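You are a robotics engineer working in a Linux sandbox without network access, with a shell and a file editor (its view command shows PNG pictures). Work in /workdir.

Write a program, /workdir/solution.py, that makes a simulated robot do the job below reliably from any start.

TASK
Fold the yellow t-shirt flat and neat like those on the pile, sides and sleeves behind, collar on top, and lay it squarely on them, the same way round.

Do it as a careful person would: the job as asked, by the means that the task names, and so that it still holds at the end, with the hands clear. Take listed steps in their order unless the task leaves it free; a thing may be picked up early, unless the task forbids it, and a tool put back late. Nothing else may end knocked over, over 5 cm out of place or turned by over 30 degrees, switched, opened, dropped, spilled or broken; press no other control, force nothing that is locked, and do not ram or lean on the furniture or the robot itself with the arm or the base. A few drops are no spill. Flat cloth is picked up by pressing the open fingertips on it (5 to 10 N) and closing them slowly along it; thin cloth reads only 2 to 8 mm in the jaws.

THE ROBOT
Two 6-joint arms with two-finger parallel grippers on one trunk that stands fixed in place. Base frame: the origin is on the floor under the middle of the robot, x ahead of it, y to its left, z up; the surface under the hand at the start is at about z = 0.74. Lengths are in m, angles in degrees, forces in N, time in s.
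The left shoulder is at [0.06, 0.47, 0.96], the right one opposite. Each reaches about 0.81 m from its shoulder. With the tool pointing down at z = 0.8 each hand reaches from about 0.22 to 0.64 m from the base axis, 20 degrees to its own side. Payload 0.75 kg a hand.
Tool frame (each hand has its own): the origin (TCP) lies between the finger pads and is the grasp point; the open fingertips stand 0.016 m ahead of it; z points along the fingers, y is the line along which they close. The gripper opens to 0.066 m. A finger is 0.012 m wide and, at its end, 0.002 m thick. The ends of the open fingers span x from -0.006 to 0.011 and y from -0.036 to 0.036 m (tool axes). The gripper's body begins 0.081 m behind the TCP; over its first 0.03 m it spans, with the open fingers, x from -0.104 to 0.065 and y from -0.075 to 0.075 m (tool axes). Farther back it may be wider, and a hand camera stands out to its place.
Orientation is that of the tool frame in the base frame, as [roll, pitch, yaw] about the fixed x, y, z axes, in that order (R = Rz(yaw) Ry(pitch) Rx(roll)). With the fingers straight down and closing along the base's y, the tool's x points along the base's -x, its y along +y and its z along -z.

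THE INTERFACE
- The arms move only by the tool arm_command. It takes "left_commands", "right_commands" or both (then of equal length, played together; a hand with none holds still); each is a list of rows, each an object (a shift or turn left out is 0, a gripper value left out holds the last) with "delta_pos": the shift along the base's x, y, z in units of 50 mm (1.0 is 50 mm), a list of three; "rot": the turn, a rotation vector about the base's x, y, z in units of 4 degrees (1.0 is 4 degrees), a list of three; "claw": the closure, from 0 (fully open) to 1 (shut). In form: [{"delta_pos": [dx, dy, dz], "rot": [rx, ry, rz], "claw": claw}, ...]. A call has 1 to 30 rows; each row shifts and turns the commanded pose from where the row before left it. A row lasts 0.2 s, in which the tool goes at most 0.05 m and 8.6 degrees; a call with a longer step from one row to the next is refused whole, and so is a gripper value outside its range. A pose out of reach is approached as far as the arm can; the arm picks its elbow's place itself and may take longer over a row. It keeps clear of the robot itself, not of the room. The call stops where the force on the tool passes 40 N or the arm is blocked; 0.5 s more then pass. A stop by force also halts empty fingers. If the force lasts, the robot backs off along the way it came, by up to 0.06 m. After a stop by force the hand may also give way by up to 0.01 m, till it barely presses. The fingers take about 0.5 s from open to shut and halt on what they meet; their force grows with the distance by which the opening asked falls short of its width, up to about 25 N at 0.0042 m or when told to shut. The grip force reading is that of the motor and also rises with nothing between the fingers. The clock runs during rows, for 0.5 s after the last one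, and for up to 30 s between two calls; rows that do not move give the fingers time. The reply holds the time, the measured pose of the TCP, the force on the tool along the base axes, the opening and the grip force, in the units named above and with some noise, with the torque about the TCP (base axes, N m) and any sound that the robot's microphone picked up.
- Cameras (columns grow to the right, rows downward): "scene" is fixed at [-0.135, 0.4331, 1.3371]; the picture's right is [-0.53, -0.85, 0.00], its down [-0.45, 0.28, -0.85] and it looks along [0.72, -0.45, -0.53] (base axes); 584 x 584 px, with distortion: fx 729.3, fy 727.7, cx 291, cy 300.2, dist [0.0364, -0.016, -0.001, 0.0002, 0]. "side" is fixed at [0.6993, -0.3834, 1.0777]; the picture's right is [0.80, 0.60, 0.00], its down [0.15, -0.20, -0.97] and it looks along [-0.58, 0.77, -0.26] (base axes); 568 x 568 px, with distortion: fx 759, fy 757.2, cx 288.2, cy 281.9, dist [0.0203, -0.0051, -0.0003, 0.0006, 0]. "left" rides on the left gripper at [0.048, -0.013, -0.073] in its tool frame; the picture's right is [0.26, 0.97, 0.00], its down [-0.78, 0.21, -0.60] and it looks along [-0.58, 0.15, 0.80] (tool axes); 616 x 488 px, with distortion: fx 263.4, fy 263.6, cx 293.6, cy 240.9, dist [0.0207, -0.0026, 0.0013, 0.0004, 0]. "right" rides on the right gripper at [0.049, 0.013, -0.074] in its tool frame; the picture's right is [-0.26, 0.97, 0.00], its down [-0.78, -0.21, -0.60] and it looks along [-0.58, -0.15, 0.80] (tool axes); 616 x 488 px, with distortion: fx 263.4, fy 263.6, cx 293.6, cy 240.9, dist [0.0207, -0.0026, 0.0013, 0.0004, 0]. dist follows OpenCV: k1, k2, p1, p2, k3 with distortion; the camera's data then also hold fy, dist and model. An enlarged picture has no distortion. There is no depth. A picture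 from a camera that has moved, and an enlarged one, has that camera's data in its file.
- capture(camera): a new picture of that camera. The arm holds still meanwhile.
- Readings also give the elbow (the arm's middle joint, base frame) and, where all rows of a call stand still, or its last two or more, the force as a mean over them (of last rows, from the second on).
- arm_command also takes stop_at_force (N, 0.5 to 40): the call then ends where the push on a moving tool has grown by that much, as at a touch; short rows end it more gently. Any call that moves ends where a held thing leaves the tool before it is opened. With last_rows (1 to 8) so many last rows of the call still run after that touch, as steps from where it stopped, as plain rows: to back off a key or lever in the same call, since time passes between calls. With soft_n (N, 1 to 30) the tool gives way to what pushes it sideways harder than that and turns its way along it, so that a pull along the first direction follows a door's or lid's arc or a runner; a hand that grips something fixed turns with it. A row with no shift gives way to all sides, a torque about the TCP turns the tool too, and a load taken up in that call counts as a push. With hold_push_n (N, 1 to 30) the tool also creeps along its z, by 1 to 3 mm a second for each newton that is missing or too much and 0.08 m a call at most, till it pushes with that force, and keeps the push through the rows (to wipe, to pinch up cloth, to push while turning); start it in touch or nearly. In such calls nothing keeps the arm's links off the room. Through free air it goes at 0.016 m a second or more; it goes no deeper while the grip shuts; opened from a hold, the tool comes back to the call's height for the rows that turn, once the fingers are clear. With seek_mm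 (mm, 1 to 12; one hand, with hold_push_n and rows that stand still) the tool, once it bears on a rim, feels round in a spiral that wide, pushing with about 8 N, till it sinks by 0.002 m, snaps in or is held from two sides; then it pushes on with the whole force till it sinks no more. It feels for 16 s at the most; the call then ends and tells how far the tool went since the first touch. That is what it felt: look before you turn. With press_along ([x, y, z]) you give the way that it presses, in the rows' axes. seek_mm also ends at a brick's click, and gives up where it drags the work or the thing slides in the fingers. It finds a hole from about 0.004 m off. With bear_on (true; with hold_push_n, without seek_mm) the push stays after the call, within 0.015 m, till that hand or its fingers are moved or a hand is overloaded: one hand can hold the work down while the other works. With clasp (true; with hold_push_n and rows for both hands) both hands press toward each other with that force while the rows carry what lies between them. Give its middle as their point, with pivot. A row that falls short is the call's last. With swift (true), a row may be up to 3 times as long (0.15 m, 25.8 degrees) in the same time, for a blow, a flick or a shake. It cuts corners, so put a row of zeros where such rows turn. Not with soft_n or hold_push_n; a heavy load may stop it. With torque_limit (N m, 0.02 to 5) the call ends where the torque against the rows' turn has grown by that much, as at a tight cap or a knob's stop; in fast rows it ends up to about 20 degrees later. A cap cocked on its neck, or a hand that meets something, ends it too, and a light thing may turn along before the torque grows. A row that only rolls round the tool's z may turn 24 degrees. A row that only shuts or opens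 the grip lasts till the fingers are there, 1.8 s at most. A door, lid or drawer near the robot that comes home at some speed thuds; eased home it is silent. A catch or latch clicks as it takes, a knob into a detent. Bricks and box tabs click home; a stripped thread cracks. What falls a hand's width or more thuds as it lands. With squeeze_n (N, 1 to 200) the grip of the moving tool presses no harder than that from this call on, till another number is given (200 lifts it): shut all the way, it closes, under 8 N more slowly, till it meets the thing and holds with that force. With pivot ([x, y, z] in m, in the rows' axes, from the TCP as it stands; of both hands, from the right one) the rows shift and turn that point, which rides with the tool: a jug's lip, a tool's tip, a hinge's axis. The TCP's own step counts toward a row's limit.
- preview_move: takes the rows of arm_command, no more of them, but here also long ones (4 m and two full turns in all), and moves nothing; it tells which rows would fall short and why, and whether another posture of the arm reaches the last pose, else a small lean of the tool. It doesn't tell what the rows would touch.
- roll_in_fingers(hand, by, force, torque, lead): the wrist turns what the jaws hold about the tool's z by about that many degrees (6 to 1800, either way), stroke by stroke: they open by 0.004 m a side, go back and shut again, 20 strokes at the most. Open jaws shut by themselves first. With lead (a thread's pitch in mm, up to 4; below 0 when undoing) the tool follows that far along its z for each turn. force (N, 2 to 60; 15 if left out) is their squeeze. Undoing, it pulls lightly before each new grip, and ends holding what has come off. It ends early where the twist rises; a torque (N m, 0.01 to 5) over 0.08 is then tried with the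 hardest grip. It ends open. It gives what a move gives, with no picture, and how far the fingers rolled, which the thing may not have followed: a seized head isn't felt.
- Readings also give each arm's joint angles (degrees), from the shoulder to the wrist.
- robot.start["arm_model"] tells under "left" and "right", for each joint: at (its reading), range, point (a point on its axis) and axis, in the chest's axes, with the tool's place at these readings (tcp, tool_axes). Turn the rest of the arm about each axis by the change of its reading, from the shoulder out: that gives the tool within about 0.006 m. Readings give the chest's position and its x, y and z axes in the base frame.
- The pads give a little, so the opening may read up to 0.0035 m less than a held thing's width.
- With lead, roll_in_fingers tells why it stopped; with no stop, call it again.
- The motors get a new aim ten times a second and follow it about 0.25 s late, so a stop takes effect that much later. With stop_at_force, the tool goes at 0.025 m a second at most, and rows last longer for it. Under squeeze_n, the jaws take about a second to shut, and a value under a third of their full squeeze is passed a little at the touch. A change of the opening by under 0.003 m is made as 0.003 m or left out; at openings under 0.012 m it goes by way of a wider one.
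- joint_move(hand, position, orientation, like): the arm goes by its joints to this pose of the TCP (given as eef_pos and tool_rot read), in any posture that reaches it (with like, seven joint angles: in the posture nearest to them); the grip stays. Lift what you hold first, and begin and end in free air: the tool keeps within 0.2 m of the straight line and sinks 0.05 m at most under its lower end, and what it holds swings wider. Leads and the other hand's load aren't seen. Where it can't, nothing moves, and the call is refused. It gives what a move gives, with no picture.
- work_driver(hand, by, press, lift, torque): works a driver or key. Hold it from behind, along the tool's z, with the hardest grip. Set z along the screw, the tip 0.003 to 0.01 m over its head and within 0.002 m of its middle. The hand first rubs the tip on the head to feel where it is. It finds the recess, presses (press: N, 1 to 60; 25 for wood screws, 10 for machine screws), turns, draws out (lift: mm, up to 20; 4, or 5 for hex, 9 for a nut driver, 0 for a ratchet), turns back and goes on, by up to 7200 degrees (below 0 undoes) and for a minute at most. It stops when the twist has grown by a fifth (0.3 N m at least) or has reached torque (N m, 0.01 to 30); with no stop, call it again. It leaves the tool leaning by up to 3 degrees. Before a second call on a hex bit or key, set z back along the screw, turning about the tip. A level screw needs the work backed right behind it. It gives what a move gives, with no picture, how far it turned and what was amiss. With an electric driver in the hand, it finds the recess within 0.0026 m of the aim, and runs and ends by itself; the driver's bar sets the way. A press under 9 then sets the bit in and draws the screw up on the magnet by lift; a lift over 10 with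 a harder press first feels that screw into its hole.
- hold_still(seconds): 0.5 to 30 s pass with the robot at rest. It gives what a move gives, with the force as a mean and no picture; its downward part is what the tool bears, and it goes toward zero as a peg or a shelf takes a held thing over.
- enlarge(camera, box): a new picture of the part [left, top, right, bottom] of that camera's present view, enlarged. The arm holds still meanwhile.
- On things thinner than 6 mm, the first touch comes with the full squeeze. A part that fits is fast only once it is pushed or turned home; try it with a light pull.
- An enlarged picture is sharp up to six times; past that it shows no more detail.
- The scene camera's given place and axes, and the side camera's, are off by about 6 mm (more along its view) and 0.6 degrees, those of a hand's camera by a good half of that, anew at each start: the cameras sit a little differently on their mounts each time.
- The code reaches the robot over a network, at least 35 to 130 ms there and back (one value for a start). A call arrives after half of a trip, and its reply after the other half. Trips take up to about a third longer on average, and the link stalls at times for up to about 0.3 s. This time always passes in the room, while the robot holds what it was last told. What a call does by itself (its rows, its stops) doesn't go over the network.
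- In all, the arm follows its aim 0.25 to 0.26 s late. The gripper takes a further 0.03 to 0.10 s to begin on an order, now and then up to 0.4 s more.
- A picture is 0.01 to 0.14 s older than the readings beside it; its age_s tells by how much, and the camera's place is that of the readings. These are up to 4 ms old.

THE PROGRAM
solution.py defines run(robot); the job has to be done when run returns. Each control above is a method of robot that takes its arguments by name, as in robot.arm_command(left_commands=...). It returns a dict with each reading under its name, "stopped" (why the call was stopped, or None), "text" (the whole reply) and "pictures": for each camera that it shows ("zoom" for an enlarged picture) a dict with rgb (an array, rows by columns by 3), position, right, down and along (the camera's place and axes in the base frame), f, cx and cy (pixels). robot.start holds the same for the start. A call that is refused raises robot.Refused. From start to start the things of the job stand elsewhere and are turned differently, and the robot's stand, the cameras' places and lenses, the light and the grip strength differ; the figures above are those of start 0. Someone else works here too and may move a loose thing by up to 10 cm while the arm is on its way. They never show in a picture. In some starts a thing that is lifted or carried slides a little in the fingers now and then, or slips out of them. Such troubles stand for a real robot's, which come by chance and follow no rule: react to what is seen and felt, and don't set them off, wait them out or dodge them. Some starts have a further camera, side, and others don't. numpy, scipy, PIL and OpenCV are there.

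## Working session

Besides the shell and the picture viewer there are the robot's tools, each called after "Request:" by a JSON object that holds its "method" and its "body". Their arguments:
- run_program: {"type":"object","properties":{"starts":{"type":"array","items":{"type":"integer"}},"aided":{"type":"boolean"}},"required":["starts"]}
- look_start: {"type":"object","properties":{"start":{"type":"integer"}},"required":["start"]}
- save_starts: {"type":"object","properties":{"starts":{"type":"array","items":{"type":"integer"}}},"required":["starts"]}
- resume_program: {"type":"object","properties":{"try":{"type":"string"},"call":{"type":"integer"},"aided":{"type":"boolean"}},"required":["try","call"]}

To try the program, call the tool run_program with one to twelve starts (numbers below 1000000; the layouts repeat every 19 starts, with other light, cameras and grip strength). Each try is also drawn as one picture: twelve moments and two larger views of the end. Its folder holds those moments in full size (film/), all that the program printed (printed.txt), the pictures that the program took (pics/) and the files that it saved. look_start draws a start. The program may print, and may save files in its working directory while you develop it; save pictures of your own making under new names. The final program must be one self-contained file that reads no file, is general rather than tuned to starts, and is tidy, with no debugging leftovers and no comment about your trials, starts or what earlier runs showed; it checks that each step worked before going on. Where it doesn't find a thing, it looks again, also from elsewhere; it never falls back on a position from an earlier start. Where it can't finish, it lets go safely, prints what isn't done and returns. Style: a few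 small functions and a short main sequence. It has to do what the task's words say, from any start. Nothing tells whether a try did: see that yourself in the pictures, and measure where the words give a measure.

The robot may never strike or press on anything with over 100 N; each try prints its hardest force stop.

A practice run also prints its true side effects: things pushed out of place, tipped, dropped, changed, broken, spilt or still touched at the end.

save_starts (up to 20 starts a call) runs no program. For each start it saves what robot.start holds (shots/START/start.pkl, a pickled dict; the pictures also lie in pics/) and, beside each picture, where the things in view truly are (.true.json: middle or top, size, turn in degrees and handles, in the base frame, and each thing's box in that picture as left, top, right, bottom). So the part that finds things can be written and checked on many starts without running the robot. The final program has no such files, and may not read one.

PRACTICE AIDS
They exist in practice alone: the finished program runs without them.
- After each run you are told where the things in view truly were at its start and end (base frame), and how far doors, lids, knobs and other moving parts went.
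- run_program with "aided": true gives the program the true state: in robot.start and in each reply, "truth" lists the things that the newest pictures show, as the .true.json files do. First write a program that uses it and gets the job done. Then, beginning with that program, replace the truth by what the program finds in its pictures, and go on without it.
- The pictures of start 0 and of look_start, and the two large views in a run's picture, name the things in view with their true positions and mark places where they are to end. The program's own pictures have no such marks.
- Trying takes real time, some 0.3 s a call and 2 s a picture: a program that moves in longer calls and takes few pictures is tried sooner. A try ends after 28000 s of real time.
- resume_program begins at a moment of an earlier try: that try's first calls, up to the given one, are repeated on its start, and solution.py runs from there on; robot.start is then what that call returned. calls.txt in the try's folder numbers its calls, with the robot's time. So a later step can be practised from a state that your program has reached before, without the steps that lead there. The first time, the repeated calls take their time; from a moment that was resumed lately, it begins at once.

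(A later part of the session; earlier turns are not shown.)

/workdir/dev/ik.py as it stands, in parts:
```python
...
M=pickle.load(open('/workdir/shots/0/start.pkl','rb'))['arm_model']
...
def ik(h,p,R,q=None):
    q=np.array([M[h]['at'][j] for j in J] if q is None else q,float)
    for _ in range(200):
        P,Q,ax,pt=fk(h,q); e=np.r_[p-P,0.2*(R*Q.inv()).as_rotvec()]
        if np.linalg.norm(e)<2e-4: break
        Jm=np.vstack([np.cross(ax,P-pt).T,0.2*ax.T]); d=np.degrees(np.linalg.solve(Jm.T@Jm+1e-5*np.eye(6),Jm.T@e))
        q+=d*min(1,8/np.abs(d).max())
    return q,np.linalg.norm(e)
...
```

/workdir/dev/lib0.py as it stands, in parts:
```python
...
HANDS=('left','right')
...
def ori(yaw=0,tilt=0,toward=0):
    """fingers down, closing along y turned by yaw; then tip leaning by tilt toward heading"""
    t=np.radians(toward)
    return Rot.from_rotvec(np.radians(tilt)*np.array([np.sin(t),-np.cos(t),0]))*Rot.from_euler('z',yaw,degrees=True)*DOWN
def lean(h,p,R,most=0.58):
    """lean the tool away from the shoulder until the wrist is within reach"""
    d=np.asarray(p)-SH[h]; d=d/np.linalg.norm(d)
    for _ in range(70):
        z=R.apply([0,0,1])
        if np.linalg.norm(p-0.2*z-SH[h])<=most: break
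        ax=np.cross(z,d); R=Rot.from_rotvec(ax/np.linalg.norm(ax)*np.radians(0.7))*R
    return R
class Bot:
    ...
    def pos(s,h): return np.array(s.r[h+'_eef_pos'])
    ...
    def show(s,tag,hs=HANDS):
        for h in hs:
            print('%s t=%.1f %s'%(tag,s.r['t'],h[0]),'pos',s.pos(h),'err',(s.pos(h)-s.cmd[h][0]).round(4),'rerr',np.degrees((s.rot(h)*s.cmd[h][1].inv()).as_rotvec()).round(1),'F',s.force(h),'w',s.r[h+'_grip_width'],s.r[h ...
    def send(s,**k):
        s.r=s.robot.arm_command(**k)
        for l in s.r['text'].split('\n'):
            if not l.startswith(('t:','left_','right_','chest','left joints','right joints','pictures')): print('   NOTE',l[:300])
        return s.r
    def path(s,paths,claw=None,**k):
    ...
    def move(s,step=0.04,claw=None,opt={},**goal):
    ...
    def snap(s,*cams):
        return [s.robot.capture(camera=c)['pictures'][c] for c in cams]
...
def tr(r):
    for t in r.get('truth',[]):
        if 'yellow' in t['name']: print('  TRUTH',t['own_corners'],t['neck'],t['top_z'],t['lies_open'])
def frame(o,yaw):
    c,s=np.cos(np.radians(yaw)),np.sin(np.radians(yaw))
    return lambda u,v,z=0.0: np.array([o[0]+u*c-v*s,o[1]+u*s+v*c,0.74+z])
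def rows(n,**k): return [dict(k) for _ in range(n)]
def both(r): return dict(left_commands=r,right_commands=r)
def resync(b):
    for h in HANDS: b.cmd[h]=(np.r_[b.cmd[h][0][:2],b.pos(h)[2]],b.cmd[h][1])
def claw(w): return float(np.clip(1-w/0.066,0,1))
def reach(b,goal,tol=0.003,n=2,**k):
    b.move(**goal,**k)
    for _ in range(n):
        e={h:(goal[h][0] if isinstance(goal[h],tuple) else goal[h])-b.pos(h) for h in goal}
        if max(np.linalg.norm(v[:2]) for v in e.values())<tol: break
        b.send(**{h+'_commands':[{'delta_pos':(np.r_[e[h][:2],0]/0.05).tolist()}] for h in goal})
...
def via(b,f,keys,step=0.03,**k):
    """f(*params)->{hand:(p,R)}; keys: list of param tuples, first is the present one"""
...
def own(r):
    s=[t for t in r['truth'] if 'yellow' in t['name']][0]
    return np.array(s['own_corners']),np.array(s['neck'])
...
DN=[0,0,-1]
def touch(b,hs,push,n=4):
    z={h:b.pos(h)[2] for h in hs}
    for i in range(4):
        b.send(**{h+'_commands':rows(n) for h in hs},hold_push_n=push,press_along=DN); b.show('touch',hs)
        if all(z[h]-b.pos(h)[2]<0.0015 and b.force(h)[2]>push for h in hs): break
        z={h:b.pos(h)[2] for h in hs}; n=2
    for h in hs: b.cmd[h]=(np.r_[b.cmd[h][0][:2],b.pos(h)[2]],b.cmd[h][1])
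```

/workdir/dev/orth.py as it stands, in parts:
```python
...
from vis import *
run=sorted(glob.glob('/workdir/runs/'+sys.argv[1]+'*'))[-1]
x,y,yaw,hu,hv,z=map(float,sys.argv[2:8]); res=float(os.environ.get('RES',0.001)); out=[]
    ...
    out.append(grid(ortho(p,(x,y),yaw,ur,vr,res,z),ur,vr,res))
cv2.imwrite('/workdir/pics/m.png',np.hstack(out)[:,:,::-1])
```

```bash
cd /workdir/dev; cat ../runs/014_start7/printed.txt | sed -n 16,48p; cat > crop.py <<'EOF'
# usage: crop.py run cam x y w cols size from to
import sys,glob,os,cv2,numpy as np
run=sorted(glob.glob('/workdir/runs/'+sys.argv[1]+'*'))[-1]; cam=sys.argv[2]; x,y,w,cols,size,a,z=map(int,sys.argv[3:10])
ims=[]
for f in sorted(glob.glob(run+'/pics/*_'+cam+'.png')):
    n=int(os.path.basename(f).split('_')[0])
    if a<=n<=z:
        im=cv2.resize(cv2.imread(f)[y:y+w,x:x+w],(size,size),interpolation=cv2.INTER_CUBIC); cv2.putText(im,str(n),(3,16),0,0.6,(0,255,0),2); ims.append(im)
while len(ims)%cols: ims.append(ims[0]*0)
cv2.imwrite('/workdir/pics/m.png',np.vstack([np.hstack(ims[i:i+cols]) for i in range(0,len(ims),cols)]))
EOF
python3 crop.py 014 side 0 180 370 4 500 67 999
```

```text
low t=95.0 r pos [ 0.2831 -0.1142  0.7627] err [0.0005 0.0005 0.0047] rerr [1.  0.3 0.8] F [4.7 4.7 6.4] w 0.0403 0.2 
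touch t=96.5 l pos [0.2876 0.0391 0.7617] err [ 0.0022 -0.0012  0.0037] rerr [-1.7  0.8 -1.1] F [ 3.3 -2.5  8. ] w 0.0403 0.0 
touch t=96.5 r pos [ 0.2831 -0.1143  0.7626] err [0.0005 0.0004 0.0046] rerr [1.2 0.3 0.7] F [1.5 2.2 6.9] w 0.0403 0.0 
pinch t=98.1 l pos [0.2877 0.0394 0.7616] err [ 0.0023 -0.0009 -0.0001] rerr [-1.6  1.  -0.9] F [ 0.9 -0.6  7.2] w 0.0029 33.2 
pinch t=98.1 r pos [ 0.2843 -0.1156  0.7626] err [ 0.0017 -0.0009  0.    ] rerr [1.2 0.4 0.2] F [3.5 2.2 7.7] w 0.0014 33.0 
top t=100.1 l pos [0.269  0.0485 0.989 ] err [-0.0044  0.003  -0.021 ] rerr [ 0.4  2.5 -1.3] F [ 0.2 -1.4 -2.8] w 0.0029 32.9 
top t=100.1 r pos [ 0.2653 -0.1254  0.9931] err [-0.0053 -0.0059 -0.0169] rerr [-0.7  2.3  0.3] F [ 0.4  0.9 -2.7] w 0.0014 33.2 
  TRUTH [[0.517, -0.034, 0.757], [0.521, -0.105, 0.759], [0.301, -0.023, 0.891], [0.271, -0.091, 0.93]] [0.261, -0.028, 0.978] 0.994 0.34
E 0.267
  TRUTH [[0.516, -0.034, 0.757], [0.518, -0.1, 0.756], [0.383, -0.069, 0.761], [0.356, -0.089, 0.832]] [0.343, -0.03, 0.89] 0.906 0.28
mid t=103.4 l pos [0.416  0.0459 0.8351] err [-0.0044  0.003  -0.0099] rerr [-0.7  1.7 -1.2] F [-4.6  3.6  1.2] w 0.0029 33.1 
mid t=103.4 r pos [ 0.4075 -0.1282  0.8363] err [-0.01   -0.0061 -0.0087] rerr [-0.2  1.9  0.7] F [-4.2 -1.9  0.6] w 0.0014 32.8 
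  TRUTH [[0.516, -0.034, 0.757], [0.517, -0.1, 0.755], [0.39, -0.071, 0.744], [0.425, -0.085, 0.765]] [0.404, -0.031, 0.822] 0.836 0.28
end t=105.5 l pos [0.5356 0.0396 0.7745] err [-0.0098 -0.0011 -0.0105] rerr [-0.6  2.2 -1.7] F [-7.2  4.   3.1] w 0.0029 33.2 
end t=105.5 r pos [ 0.5313 -0.1284  0.7749] err [-0.0112 -0.0042 -0.0101] rerr [0.3 1.8 0.7] F [-8.2 -2.9  2.4] w 0.0014 32.9 
  TRUTH [[0.548, -0.039, 0.757], [0.546, -0.112, 0.752], [0.423, -0.066, 0.745], [0.472, -0.086, 0.749]] [0.531, -0.035, 0.763] 0.791 0.26
open t=107.0 l pos [0.5445 0.0426 0.7722] err [-0.0069  0.002  -0.0128] rerr [-0.6  2.2 -1.6] F [-8.1  5.8  1.5] w 0.025 0.0 
open t=107.0 r pos [ 0.539  -0.1292  0.7734] err [-0.0095 -0.0049 -0.0116] rerr [0.3 1.7 0.5] F [-7.4 -3.6  2.3] w 0.0254 0.0 
  TRUTH [[0.546, -0.043, 0.753], [0.545, -0.111, 0.75], [0.421, -0.065, 0.745], [0.469, -0.087, 0.749]] [0.543, -0.037, 0.755] 0.79 0.27
  RECT [[0.537, -0.144, 0.752], [0.557, 0.043, 0.742], [0.399, 0.054, 0.75], [0.349, -0.13, 0.766]] 0.79 [0.45, -0.048, 0.755]
MARK 111.9
pat t=116.2 r pos [0.3689 0.0246 0.7585] err [-0.0021 -0.0012  0.0105] rerr [ 1.2  0.6 -0.3] F [-6.2 -9.1 20.9] w 0.0086 0.1 
pat t=119.3 r pos [ 0.3695 -0.0475  0.7599] err [-0.0015 -0.0033  0.0119] rerr [ 1.3  0.4 -0.5] F [-5.9 -8.  24.7] w 0.009 0.2 
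pat t=122.3 r pos [ 0.3728 -0.1138  0.7637] err [0.0018 0.0005 0.0157] rerr [ 1.6 -0.  -0.3] F [-8.1 -9.4 29.8] w 0.0091 0.2 
  RECT [[0.537, -0.144, 0.751], [0.56, 0.043, 0.742], [0.398, 0.056, 0.75], [0.338, -0.121, 0.752]] 0.786 [0.447, -0.047, 0.753]
over t=130.4 r pos [ 0.4598 -0.1198  0.7743] err [ 0.0015  0.0007 -0.0007] rerr [ 1.2 -0.  -1.4] F [-6.3 -5.7 12.6] w 0.0594 0.0 
touch t=131.8 r pos [ 0.4594 -0.1199  0.7744] err [ 0.0011  0.0006 -0.0006] rerr [ 0.9  0.1 -1. ] F [0.4 0.4 6.5] w 0.0592 0.0 
pinch t=134.1 r pos [ 0.4575 -0.1205  0.7697] err [-0.0008  0.     -0.0047] rerr [ 0.7  0.3 -0.7] F [-2.4 -1.2  5.7] w 0.008 27.8 
lift t=136.7 r pos [ 0.3847 -0.1974  0.841 ] err [-0.0003  0.0026 -0.004 ] rerr [ 0.   1.1 -0.5] F [ 4.3  2.1 -2.9] w 0.0078 26.8 
  TRUTH [[0.477, -0.141, 0.76], [0.445, -0.187, 0.774], [0.348, -0.145, 0.802], [0.397, -0.158, 0.8]] [0.465, -0.145, 0.769] 0.848 0.21
mid t=138.9 r pos [ 0.3598 -0.2966  0.8303] err [-0.0002  0.0034  0.0003] rerr [ 0.5  1.1 -0.8] F [ 3.5  1.4 -4. ] w 0.0078 27.5 
  TRUTH [[0.448, -0.203, 0.78], [0.424, -0.24, 0.784], [0.321, -0.237, 0.806], [0.369, -0.244, 0.801]] [0.442, -0.211, 0.79] 0.837 0.21
end t=141.0 r pos [ 0.3639 -0.4021  0.8165] err [-0.0021  0.0029  0.0065] rerr [ 1.2  0.6 -0.8] F [-2.9  2.   1.3] w 0.0078 27.2 
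```

View /workdir/pics/m.png

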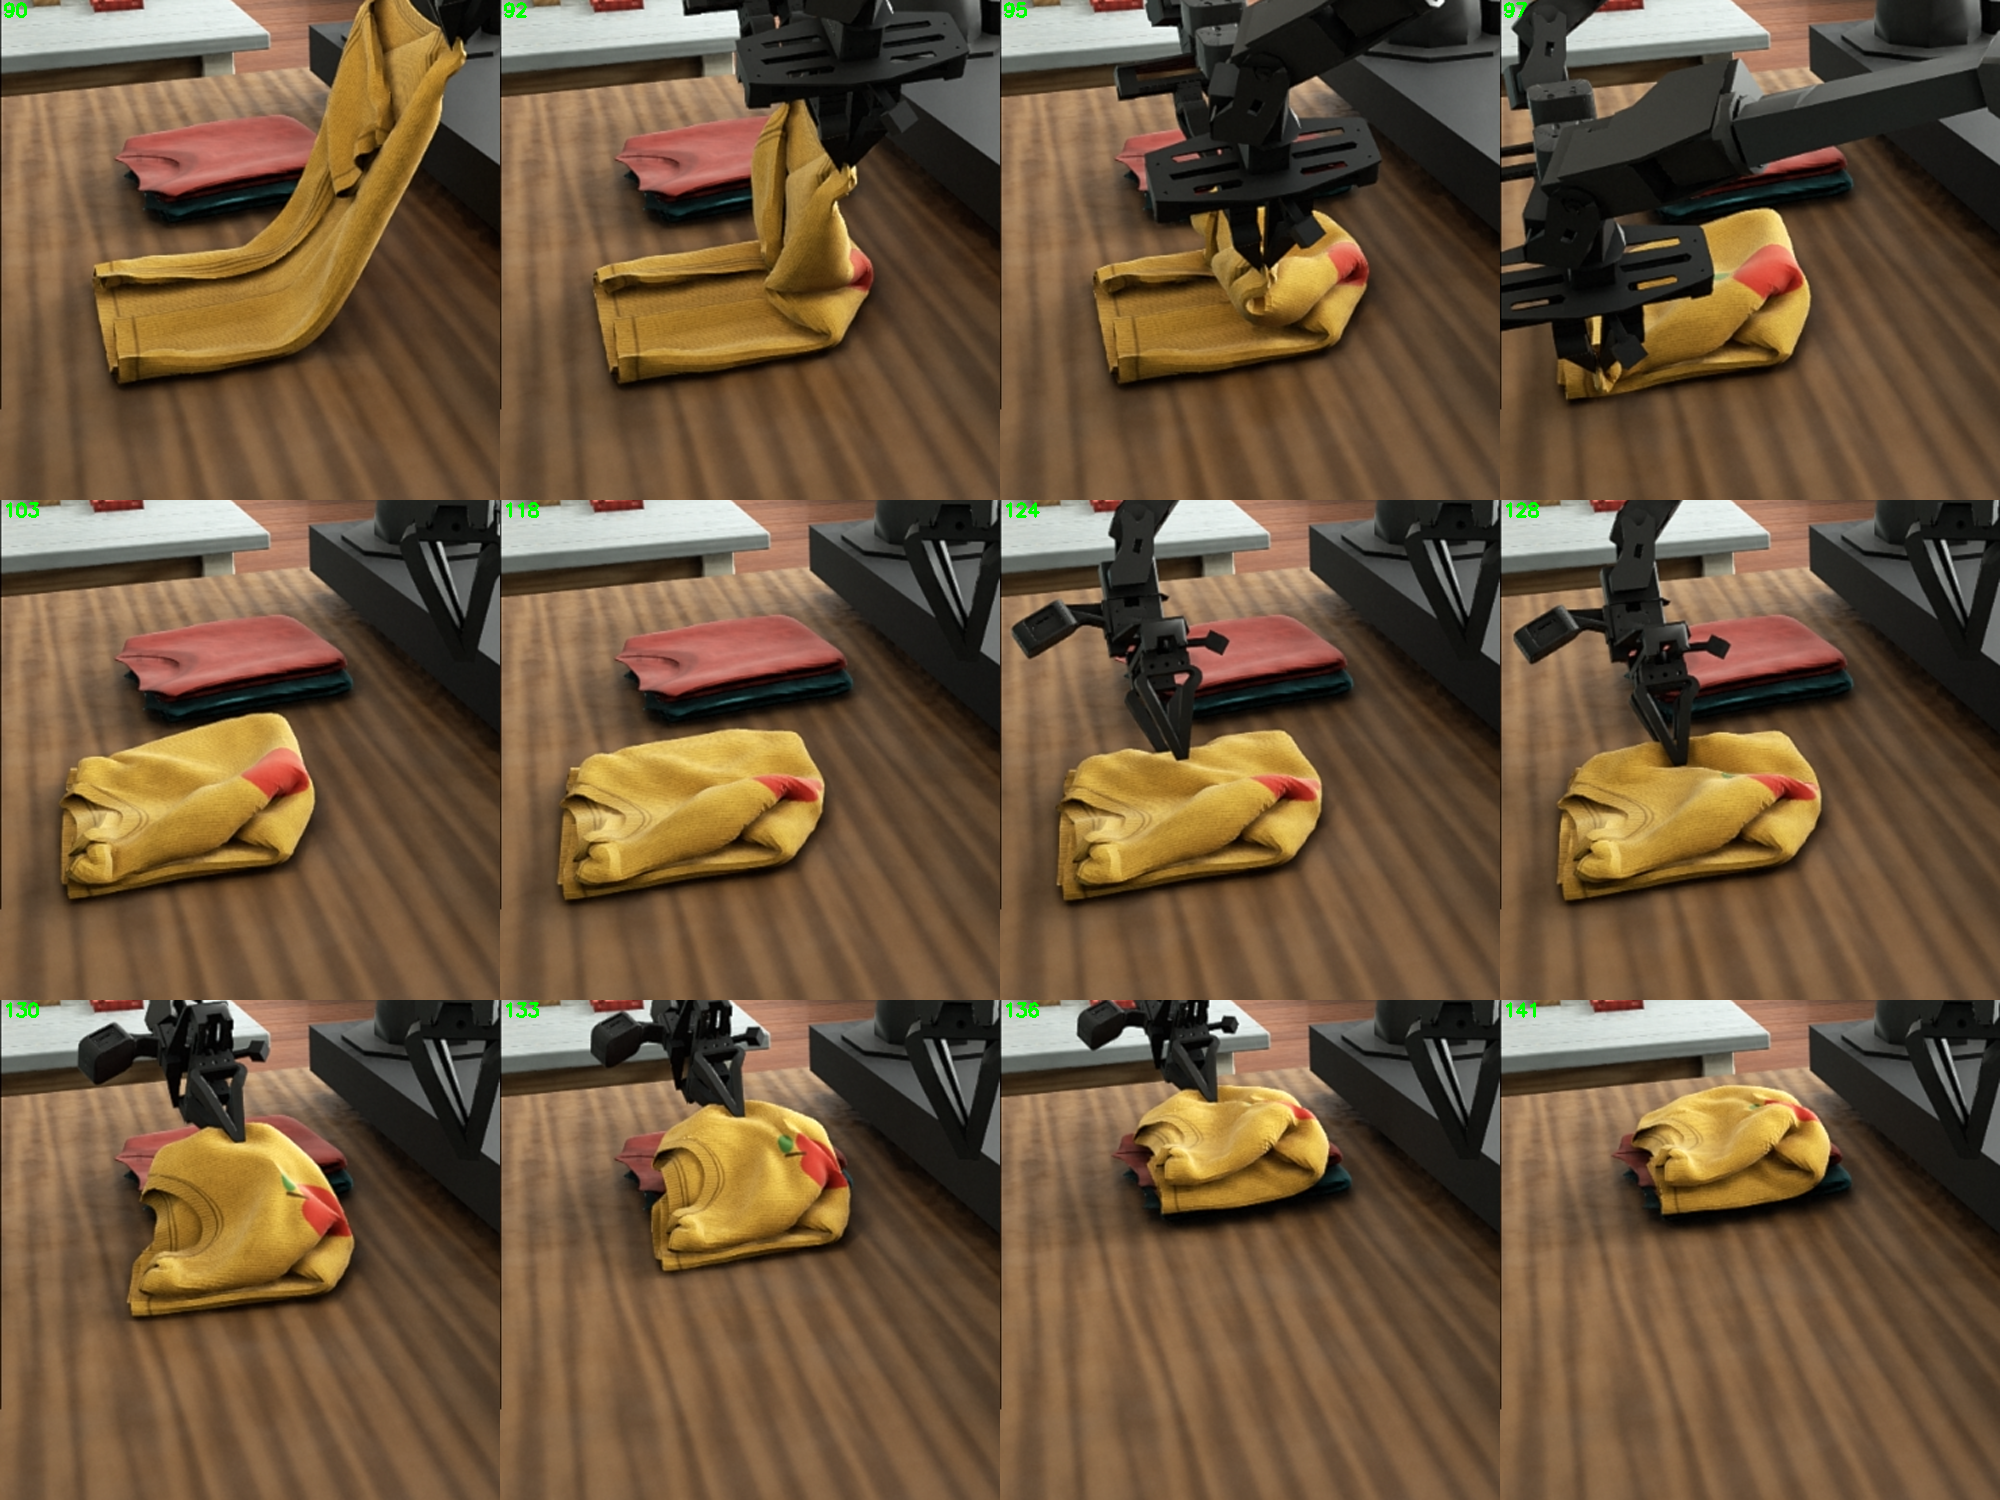

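```bash
cd /workdir/dev; cat >> lib0.py <<'EOF'
def rect(r):
    s=[t for t in r['truth'] if 'yellow' in t['name']][0]; print('  RECT',s['corners'],s['top_z'],s['centre']); return np.array(s['corners'])
EOF
cat > e11.py <<'EOF'
def run(robot):
    t0=time.time()
    b=Bot(robot); tr(b.r)
    c0,y0=np.array([0.502,0.042]),82.
    c1,y1=np.array([0.49,0.07]),20.
    def F(s):
        c=c0+(c1-c0)*s; y=y0+(y1-y0)*s
        return frame(c,y),y
    def g(s,z):
        P,y=F(s); k=0.002*min(1,4*s)
        return {'left':(P(0.155+k,0,z),ori(y-60)),'right':(P(-0.15-k,0,z),ori(y-60))}
    G=g(0,0.07); b.move(claw=0.85,step=0.05,**G); b.show('above')
    reach(b,g(0,0.018),n=1); b.show('low')
    touch(b,HANDS,3)
    z0={h:b.cmd[h][0][2]-0.74 for h in HANDS}
    b.path({h:[g(s,z0[h])[h] for s in np.linspace(0,1,15)[1:]] for h in HANDS},hold_push_n=3,press_along=DN); b.show('dragged')
    tr(b.r); resync(b)
    b.move(**{h:b.cmd[h][0]+[0,0,0.09] for h in HANDS}); b.show('up')
    oc,neck=own(b.r); psi=20.; d=np.array([np.cos(np.radians(psi)),np.sin(np.radians(psi))]); n=np.array([-d[1],d[0]])
    hem=(oc[0]+oc[1])[:2]/2+0.019*n*0; print('hem',hem,'neck',neck)
    O=hem-0.02*n; F=frame(O,psi)
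    def f(a,h,span=0.15):
        return {'left':(F(a,span/2,h),ori(psi-90,25,psi-90)),'right':(F(a,-span/2,h),ori(psi+90,25,psi+90))}
    G=f(0.01,0.08,0.2)
    b.move(left=(G['left'][0]+[0.1,0.05,0],G['left'][1]),right=G['right'],claw=claw(0.036),step=0.05)
    b.move(**f(0.008,0.06)); b.snap('left','right')
    reach(b,f(0.008,0.018),n=1); b.show('low'); touch(b,HANDS,5)
    b.send(**both(rows(1,claw=1)),hold_push_n=5,press_along=DN); b.show('pinch'); resync(b)
    S=0.152
    via(b,f,[(0.008,0.02,0.15),(0.02,0.13,S),(0.01,0.27,S)],step=0.04); b.show('top'); b.snap('side'); tr(b.r)
    oc,neck=own(b.r); E=(neck[:2]-O)@d-0.025; print('E',E)
    via(b,f,[(0.01,0.27,S),(E-0.20,0.23,S),(E-0.13,0.20,S),(E-0.07,0.155,S)],step=0.03); b.show('mid'); b.snap('side'); tr(b.r)
    via(b,f,[(E-0.07,0.155,S),(E-0.015,0.085,S),(E+0.005,0.045,S)],step=0.025); b.show('end'); b.snap('side'); tr(b.r)
    via(b,f,[(E+0.005,0.045,S),(E+0.011,0.045,S)],step=0.002,claw=claw(0.025)); b.show('open')
    via(b,f,[(E+0.011,0.045,S),(E+0.03,0.08,S),(E,0.15,0.26)],step=0.04)
    C=rect(b.r); a0=np.sort((C[:,:2]-O)@d)[:2].mean(); v0=((C[:,:2]-O)@n).mean(); print('fold at',a0,v0)
    b.move(claw=0,step=0.05,left=([0.36,0.28,1.0],ori(-30)),right=(F(a0+0.015,v0-0.045,0.09),ori(psi)))
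    b.snap('scene','side'); tr(b.r)
    b.path({'right':[(F(a0+0.015,v0+v,z),ori(psi)) for v in (-0.05,-0.03,0.03,0.05) for z,v in ((0.055,v),(0.025,v),(0.016,v),(0.016,v),(0.05,v),(0.075,v))][0:] [0:0]+[q for v0_,v in [(0,-0.048),(0,-0.024),(0,0.012),(0,0.048)] for q in [(F(a0+0.015,v0+v,z),ori(psi)) for z in (0.062,0.025,0.015,0.015,0.05,0.075)]]}); b.show('pat',['right'])
    b.move(right=(F(a0-0.01,v0,0.10),ori(psi-90,15,psi)),claw=claw(0.05))
    b.snap('scene','side'); C=rect(b.r); a0=np.sort((C[:,:2]-O)@d)[:2].mean(); print('MARK',b.r['t'])
    p=F(a0+0.014,v0)
    def f(x,y,h,psi,tilt): return {'right':(np.array([x,y,0.74+h]),ori(psi-90,tilt,psi))}
    x,y=p[:2]
    reach(b,f(x,y,0.026,psi,15),n=1); b.show('over',['right']); touch(b,['right'],4)
    b.send(right_commands=rows(1,claw=1),hold_push_n=4,press_along=DN); b.show('pinch',['right']); b.snap('side')
    z=b.pos('right')[2]; b.cmd['right']=(np.r_[b.cmd['right'][0][:2],z-0.006],b.cmd['right'][1])
    q=F(a0+0.10,v0)
    via(b,f,[(x,y,z-0.746,psi,15),(x+0.03,y+0.01,0.13,psi,10)],step=0.03); b.snap('side')
    via(b,f,[(x+0.03,y+0.01,0.13,psi,10),(q[0],q[1],0.30,psi,0)],step=0.03); b.show('hang',['right']); b.snap('side','scene','left'); tr(b.r)
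    P=frame((0.358,-0.32),5); 
    def K(a,h,t=0): return (*P(a,0)[:2],h+0.042,185,t)
    via(b,f,[(q[0],q[1],0.30,psi,0),K(0.125,0.245)],step=0.04); b.show('above',['right']); b.snap('side','scene'); tr(b.r)
    via(b,f,[K(0.125,0.245),K(0.09,0.205),K(0.0,0.125,-10)],step=0.025); b.snap('side','scene'); tr(b.r)
    via(b,f,[K(0.0,0.125,-10),K(-0.085,0.05,-25),K(-0.105,0.03,-30)],step=0.025); b.show('end',['right']); b.snap('side','scene'); tr(b.r)
    via(b,f,[K(-0.105,0.03,-30),K(-0.11,0.03,-30)],step=0.002,claw=claw(0.035))
    via(b,f,[K(-0.11,0.03,-30),K(-0.13,0.07,-30),K(-0.10,0.16,0)],step=0.02)
    b.snap('side','scene','right'); print(b.r['truth'])
    print('wall',time.time()-t0)
EOF
python3 - <<'EOF'
import re
s=open('/workdir/dev/e11.py').read()
i=s.index("    b.path({'right':[(F(a0+0.015"); j=s.index("\n",i)
s=s[:i]+"    b.path({'right':[(F(a0+0.015,v0+v,z),ori(psi)) for v in (-0.048,-0.02,0.015,0.048) for z in (0.062,0.025,0.015,0.015,0.05,0.075)]}); b.show('pat',['right'])"+s[j:]
open('/workdir/dev/e11.py','w').write(s)
EOF
python3 - <<'EOF'
import sys; sys.path.insert(0,'/workdir/dev')
from ik import *
q=None
for p,psi,t in [((0.3,0,0.766),20,15),((0.39,0.03,1.04),20,0),((0.44,-0.15,1.03),100,0),((0.48,-0.31,1.03),185,0),((0.36,-0.32,0.9),185,-10),((0.25,-0.33,0.81),185,-30),((0.25,-0.33,0.81),185,15)]:
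    q,e=ik('right',np.array(p),ori(psi-90,t,psi),q); print(p,t,q.round(0),round(e,4))
print([M['right']['range'][j] for j in J])
EOF
cat lib0.py e11.py > ../solution.py
```

```text
(0.3, 0, 0.766) 15 [ 67.  43.  83. -16.  44. 147.] 0.0
(0.39, 0.03, 1.04) 0 [ 57.  54.  10.   0. 114. 127.] 0.05
(0.44, -0.15, 1.03) 0 [ 40.  71. -31.   0. 140.  30.] 0.0
(0.48, -0.31, 1.03) 0 [ 21.  78. -49.  -0. 151. -74.] 0.0
(0.36, -0.32, 0.9) -10 [  29.  110. -102.  -13.  162.  -79.] 0.0
(0.25, -0.33, 0.81) -30 [  55.  143. -138.  -44.  146.  -83.] 0.0001
(0.25, -0.33, 0.81) 15 [  31.  131. -113.   54.  172.  -11.] 0.0
[[-175.0, 175.0], [-104.0, 70.0], [2.0, 178.0], [-175.0, 175.0], [-105.0, 126.0], [-175.0, 175.0]]
```

```bash
cd /workdir/dev; python3 - <<'EOF'
from ik import *
for p,psi,t in [((0.3,0,0.766),20,15),((0.39,0.03,1.04),20,0),((0.44,-0.15,1.03),100,0),((0.48,-0.31,1.03),185,0),((0.36,-0.32,0.9),185,-10),((0.25,-0.33,0.81),185,-30),((0.25,-0.33,0.81),185,0),((0.25,-0.33,0.81),185,15),((0.215,-0.41,0.81),185,0),((0.215,-0.41,0.81),185,20),((0.215,-0.41,1.03),5,0)]:
    p=np.array(p); R=lean('right',p,ori(psi-90,t,psi)); q,e=ik('right',p,R,[30,10,90,0,80,30-psi+90]); print(p,t,q.round(0),round(e,4))
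EOF
sed -i 's/K(0.0,0.125,-10)/K(0.0,0.125,0)/g; s/K(-0.085,0.05,-25)/K(-0.085,0.05,0)/; s/,-30),K/,0),K/g; s/0.03,-30)\]/0.03,0)]/g' e11.py; grep -n "K(" e11.py; cat lib0.py e11.py > ../solution.py
```

```text
[0.3   0.    0.766] 15 [ 67.  43.  83. -16.  44. 147.] 0.0
[0.39 0.03 1.04] 0 [ 57.  35.  46.   0.  75. 127.] 0.0
[ 0.44 -0.15  1.03] 0 [40. 29. 53.  0. 97. 30.] 0.0
[ 0.48 -0.31  1.03] 0 [ 21.  18.  71.  -0.  91. -74.] 0.0001
[ 0.36 -0.32  0.9 ] -10 [ 29.  -1. 125.  -6.  48. -63.] 0.0
[ 0.25 -0.33  0.81] -30 [ 55.  -2. 160. -87.  23.  43.] 0.0
[ 0.25 -0.33  0.81] 0 [ 36.   2. 144.  -0.  34. -59.] 0.0
[ 0.25 -0.33  0.81] 15 [ 31.   9. 135.   8.  50. -70.] 0.0
[ 0.215 -0.41   0.81 ] 0 [ 21.  -9. 158.  -0.  31. -74.] 0.0
[ 0.215 -0.41   0.81 ] 20 [ 16.   4. 146.   5.  50. -82.] 0.0001
[ 0.215 -0.41   1.03 ] 0 [ 21. -37. 128.   0.  89. 106.] 0.0002
52:    def K(a,h,t=0): return (*P(a,0)[:2],h+0.042,185,t)
53:    via(b,f,[(q[0],q[1],0.30,psi,0),K(0.125,0.245)],step=0.04); b.show('above',['right']); b.snap('side','scene'); tr(b.r)
54:    via(b,f,[K(0.125,0.245),K(0.09,0.205),K(0.0,0.125,0)],step=0.025); b.snap('side','scene'); tr(b.r)
55:    via(b,f,[K(0.0,0.125,0),K(-0.085,0.05,0),K(-0.105,0.03,0)],step=0.025); b.show('end',['right']); b.snap('side','scene'); tr(b.r)
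56:    via(b,f,[K(-0.105,0.03,0),K(-0.11,0.03,0)],step=0.002,claw=claw(0.035))
57:    via(b,f,[K(-0.11,0.03,0),K(-0.13,0.07,0),K(-0.10,0.16,0)],step=0.02)
```

Request:
{"method": "resume_program", "body": {"try": "011_start7", "call": 51, "aided": true}}

```text
start 7: the program ran to its end; ended at 144 s after 56 calls; force stops 0; side effects: none; picture: runs/015_start7/film.png
truly, at the start (base frame, m): yellow t-shirt middle [0.467, 0.076, 0.742], its own corners (two of the hem, then the upper outer ends) [[0.277, 0.289, 0.742], [0.205, -0.036, 0.742], [0.524, -0.196, 0.743], [0.634, 0.297, 0.743]], the middle of its top edge [0.665, 0.031, 0.742], 100% lying open; folded red t-shirt middle [0.358, -0.32, 0.771], turned -85.0 degrees; folded teal t-shirt middle [0.358, -0.315, 0.75], turned -88.0 degrees
truly, at the end (base frame, m): yellow t-shirt middle [0.32, -0.327, 0.794], its own corners (two of the hem, then the upper outer ends) [[0.409, -0.285, 0.791], [0.409, -0.398, 0.783], [0.321, -0.278, 0.794], [0.368, -0.39, 0.805]], the middle of its top edge [0.428, -0.336, 0.783], 29% lying open; folded red t-shirt middle [0.358, -0.32, 0.771], turned -85.0 degrees; folded teal t-shirt middle [0.358, -0.315, 0.75], turned -88.0 degrees
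82, 0.749], [0.337, 0.114, 0.755]] 0.787 [0.455, 0.063, 0.753]
fold at 0.07970631378857815 0.0042489777847717035
  TRUTH [[0.559, 0.09, 0.745], [0.513, 0.154, 0.772], [0.474, 0.027, 0.757], [0.468, 0.141, 0.745]] [0.556, 0.106, 0.742] 0.787 0.27
pat t=114.5 r pos [0.3615 0.0801 0.7869] err [-0.005  -0.0031 -0.0281] rerr [-1.   0.6  0.4] F [ 4.8 10.4 -2.3] w 0.0654 0.0 
  RECT [[0.402, -0.053, 0.754], [0.587, 0.02, 0.748], [0.518, 0.184, 0.749], [0.336, 0.116, 0.754]] 0.787 [0.455, 0.066, 0.752]
MARK 117.8
over t=119.8 r pos [0.381  0.0398 0.7632] err [-0.0007  0.0022 -0.0028] rerr [-1.5 -0.6  0.9] F [ -7.4 -11.8   9.5] w 0.0499 1.5 
touch t=121.2 r pos [0.381  0.0399 0.7631] err [-0.0007  0.0023 -0.0029] rerr [-1.5 -0.6  0.9] F [-5.5 -8.9  5.4] w 0.0498 0.1 
pinch t=123.5 r pos [0.3858 0.0407 0.7615] err [ 0.0041  0.0031 -0.0016] rerr [-0.8 -0.9  0.1] F [-3.6 -6.4  7.9] w 0.0074 20.0 
hang t=127.2 r pos [0.4683 0.07   1.0118] err [ 0.0058  0.0029 -0.0282] rerr [-3.4  1.5 -0.7] F [ 0.9  1.9 -3.5] w 0.0069 18.6 
  TRUTH [[0.505, 0.103, 0.831], [0.478, 0.156, 0.827], [0.494, 0.061, 0.926], [0.441, 0.128, 0.891]] [0.503, 0.12, 0.824] 1.022 0.11
above t=135.6 r pos [ 0.4906 -0.3048  1.0181] err [ 0.0081  0.0043 -0.0089] rerr [ 0.   3.1 -0.4] F [8.9 3.4 1.6] w 0.0062 17.2 
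  TRUTH [[0.462, -0.295, 0.828], [0.461, -0.372, 0.816], [0.482, -0.271, 0.926], [0.506, -0.35, 0.882]] [0.46, -0.316, 0.818] 1.026 0.11
  TRUTH [[0.433, -0.293, 0.783], [0.435, -0.381, 0.783], [0.377, -0.283, 0.821], [0.431, -0.372, 0.812]] [0.445, -0.329, 0.784] 0.915 0.16
end t=140.3 r pos [ 0.2618 -0.3266  0.819 ] err [0.0084 0.0026 0.007 ] rerr [ 0.8  1.1 -0.2] F [2.2 0.1 2.7] w 0.0064 17.1 
  TRUTH [[0.408, -0.288, 0.795], [0.409, -0.398, 0.783], [0.32, -0.279, 0.795], [0.367, -0.389, 0.806]] [0.428, -0.336, 0.783] 0.84 0.24
[{'name': 'yellow t-shirt', 'centre': [0.32, -0.327, 0.794], 'corners': [[0.246, -0.425, 0.805], [0.43, -0.407, 0.795], [0.432, -0.248, 0.786], [0.223, -0.235, 0.796]], 'top_z': 0.822, 'own_corners': [[0.409, -0.285, 0.791], [0.409, -0.398, 0.783], [0.321, -0.278, 0.794], [0.368, -0.39, 0.805]], 'lies_open': 0.29, 'neck': [0.428, -0.336, 0.783]}, {'name': 'folded red t-shirt', 'centre': [0.358, -0.32, 0.771], 'size': [0.189, 0.229, 0.021], 'yaw': -85.0, 'tilt': 0, 'foot_top_z': [0.761, 0.782]}, {'name': 'folded teal t-shirt', 'centre': [0.358, -0.315, 0.75], 'size': [0.189, 0.229, 0.021], 'yaw': -88.0, 'tilt': 0, 'foot_top_z': [0.738, 0.762]}]
wall 716.3819537162781
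```

```bash
cd /workdir/dev; cat ../runs/015_start7/printed.txt | sed -n 8,48p; python3 mont.py last 5 400 side,scene 67
```

```text
touch t=79.5 l pos [0.5219 0.1974 0.761 ] err [-0.0017  0.0019  0.003 ] rerr [-0.1 -1.2 -0.5] F [-5.2  2.8  5.6] w 0.0093 0.0 
touch t=79.5 r pos [ 0.4821 -0.1081  0.7595] err [ 0.001  -0.0016  0.0015] rerr [ 0.6  0.2 -0.3] F [-4.4 -4.5  6.5] w 0.0102 0.0 
dragged t=83.1 l pos [0.6404 0.1296 0.765 ] err [0.0029 0.0059 0.004 ] rerr [-1.4 -0.1 -0.6] F [-7.6  4.3  5.5] w 0.0093 0.1 
dragged t=83.1 r pos [0.3514 0.0145 0.7595] err [ 0.0042 -0.0035  0.    ] rerr [-0.3 -1.  -0.1] F [-2.9 -8.3  4.4] w 0.0102 0.0 
  TRUTH [[0.304, -0.008, 0.756], [0.274, 0.053, 0.759], [0.606, 0.068, 0.764], [0.612, 0.181, 0.745]] [0.699, 0.14, 0.742] 0.765 0.53
up t=84.3 l pos [0.6348 0.1301 0.8262] err [-0.0027  0.0064 -0.0288] rerr [-0.2  1.8 -1. ] F [ 6.5 -2.4 -2.1] w 0.0093 0.1 
up t=84.3 r pos [0.3447 0.0131 0.8256] err [-0.0025 -0.0049 -0.0239] rerr [-2.2  0.3  0.1] F [ 0.3  1.2 -3.1] w 0.0102 0.1 
hem [0.2885 0.0205] neck [0.696 0.141 0.742]
low t=92.8 l pos [0.2803 0.0764 0.7611] err [0.0031 0.0015 0.0031] rerr [-1.9  0.6 -0.7] F [-1.   5.1  9.4] w 0.0365 0.6 
low t=92.8 r pos [ 0.3296 -0.0642  0.7639] err [0.0011 0.0018 0.0059] rerr [0.7 0.9 0.6] F [-2.2 -2.6 10.4] w 0.0358 0.0 
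touch t=94.3 l pos [0.2802 0.0762 0.761 ] err [0.003  0.0013 0.003 ] rerr [-1.8  0.4 -0.9] F [0.4 3.5 7.3] w 0.0365 0.5 
touch t=94.3 r pos [ 0.3294 -0.0643  0.7639] err [0.0009 0.0017 0.0059] rerr [0.6 1.  0.6] F [-1.1 -1.2  9.6] w 0.0358 0.0 
pinch t=96.1 l pos [0.2786 0.0754 0.7602] err [ 0.0014  0.0005 -0.0008] rerr [-1.6  0.7 -0.5] F [-1.7  4.3  8.6] w 0.0018 33.3 
pinch t=96.1 r pos [ 0.3297 -0.0645  0.7638] err [ 0.0012  0.0015 -0.0001] rerr [0.7 1.1 0.5] F [-0.1 -1.7  6.3] w 0.0026 32.5 
top t=98.2 l pos [0.2807 0.075  0.9928] err [ 0.002  -0.0015 -0.0172] rerr [ 0.1  1.7 -0.7] F [-0.3  0.5 -4. ] w 0.0018 33.0 
top t=98.2 r pos [ 0.3306 -0.067   0.9897] err [-0.0001 -0.0007 -0.0203] rerr [-1.3  2.6  0.5] F [ 1.2  0.1 -3.8] w 0.0026 33.7 
  TRUTH [[0.294, -0.026, 0.974], [0.286, 0.064, 0.991], [0.462, 0.025, 0.763], [0.467, 0.14, 0.745]] [0.555, 0.101, 0.742] 0.998 0.37
E 0.25296070497716094
mid t=100.5 l pos [0.4374 0.1357 0.8872] err [-0.0039  0.     -0.0078] rerr [-1.   1.6 -1.3] F [-4.3  3.6  0.9] w 0.0018 33.0 
mid t=100.5 r pos [ 0.4901 -0.0092  0.8824] err [-0.0032 -0.0021 -0.0126] rerr [-1.   1.9  1.1] F [-7.5 -7.   0. ] w 0.0026 32.9 
  TRUTH [[0.462, 0.043, 0.874], [0.441, 0.122, 0.886], [0.461, 0.025, 0.763], [0.467, 0.14, 0.745]] [0.555, 0.102, 0.742] 0.89 0.28
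end t=102.5 l pos [0.5053 0.1621 0.7788] err [-0.0065  0.0007 -0.0062] rerr [-1.2  1.8 -1.4] F [-4.9  2.2  1.8] w 0.0018 33.3 
end t=102.5 r pos [0.5596 0.016  0.7745] err [-0.0041 -0.0025 -0.0105] rerr [-0.8  2.1  1. ] F [-8.  -5.6  4.2] w 0.0026 32.8 
  TRUTH [[0.559, 0.079, 0.773], [0.508, 0.147, 0.777], [0.475, 0.027, 0.756], [0.468, 0.141, 0.745]] [0.557, 0.105, 0.742] 0.786 0.27
open t=104.0 l pos [0.513  0.1622 0.7785] err [-0.0044 -0.0012 -0.0065] rerr [-1.4  1.6 -1.2] F [-5.6  2.6  1.4] w 0.0246 0.0 
open t=104.0 r pos [0.5683 0.0195 0.776 ] err [-0.0011 -0.0011 -0.009 ] rerr [-0.4  1.2  1.1] F [1.8 1.5 1.7] w 0.0246 0.1 
  RECT [[0.402, -0.052, 0.761], [0.587, 0.021, 0.748], [0.515, 0.182, 0.749], [0.337, 0.114, 0.755]] 0.787 [0.455, 0.063, 0.753]
fold at 0.07970631378857815 0.0042489777847717035
  TRUTH [[0.559, 0.09, 0.745], [0.513, 0.154, 0.772], [0.474, 0.027, 0.757], [0.468, 0.141, 0.745]] [0.556, 0.106, 0.742] 0.787 0.27
pat t=114.5 r pos [0.3615 0.0801 0.7869] err [-0.005  -0.0031 -0.0281] rerr [-1.   0.6  0.4] F [ 4.8 10.4 -2.3] w 0.0654 0.0 
  RECT [[0.402, -0.053, 0.754], [0.587, 0.02, 0.748], [0.518, 0.184, 0.749], [0.336, 0.116, 0.754]] 0.787 [0.455, 0.066, 0.752]
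MARK 117.8
over t=119.8 r pos [0.381  0.0398 0.7632] err [-0.0007  0.0022 -0.0028] rerr [-1.5 -0.6  0.9] F [ -7.4 -11.8   9.5] w 0.0499 1.5 
touch t=121.2 r pos [0.381  0.0399 0.7631] err [-0.0007  0.0023 -0.0029] rerr [-1.5 -0.6  0.9] F [-5.5 -8.9  5.4] w 0.0498 0.1 
pinch t=123.5 r pos [0.3858 0.0407 0.7615] err [ 0.0041  0.0031 -0.0016] rerr [-0.8 -0.9  0.1] F [-3.6 -6.4  7.9] w 0.0074 20.0 
hang t=127.2 r pos [0.4683 0.07   1.0118] err [ 0.0058  0.0029 -0.0282] rerr [-3.4  1.5 -0.7] F [ 0.9  1.9 -3.5] w 0.0069 18.6 
  TRUTH [[0.505, 0.103, 0.831], [0.478, 0.156, 0.827], [0.494, 0.061, 0.926], [0.441, 0.128, 0.891]] [0.503, 0.12, 0.824] 1.022 0.11
above t=135.6 r pos [ 0.4906 -0.3048  1.0181] err [ 0.0081  0.0043 -0.0089] rerr [ 0.   3.1 -0.4] F [8.9 3.4 1.6] w 0.0062 17.2 
  TRUTH [[0.462, -0.295, 0.828], [0.461, -0.372, 0.816], [0.482, -0.271, 0.926], [0.506, -0.35, 0.882]] [0.46, -0.316, 0.818] 1.026 0.11
  TRUTH [[0.433, -0.293, 0.783], [0.435, -0.381, 0.783], [0.377, -0.283, 0.821], [0.431, -0.372, 0.812]] [0.445, -0.329, 0.784] 0.915 0.16
end t=140.3 r pos [ 0.2618 -0.3266  0.819 ] err [0.0084 0.0026 0.007 ] rerr [ 0.8  1.1 -0.2] F [2.2 0.1 2.7] w 0.0064 17.1 
/workdir/runs/015_start7 19 (1600, 2000, 3)
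```

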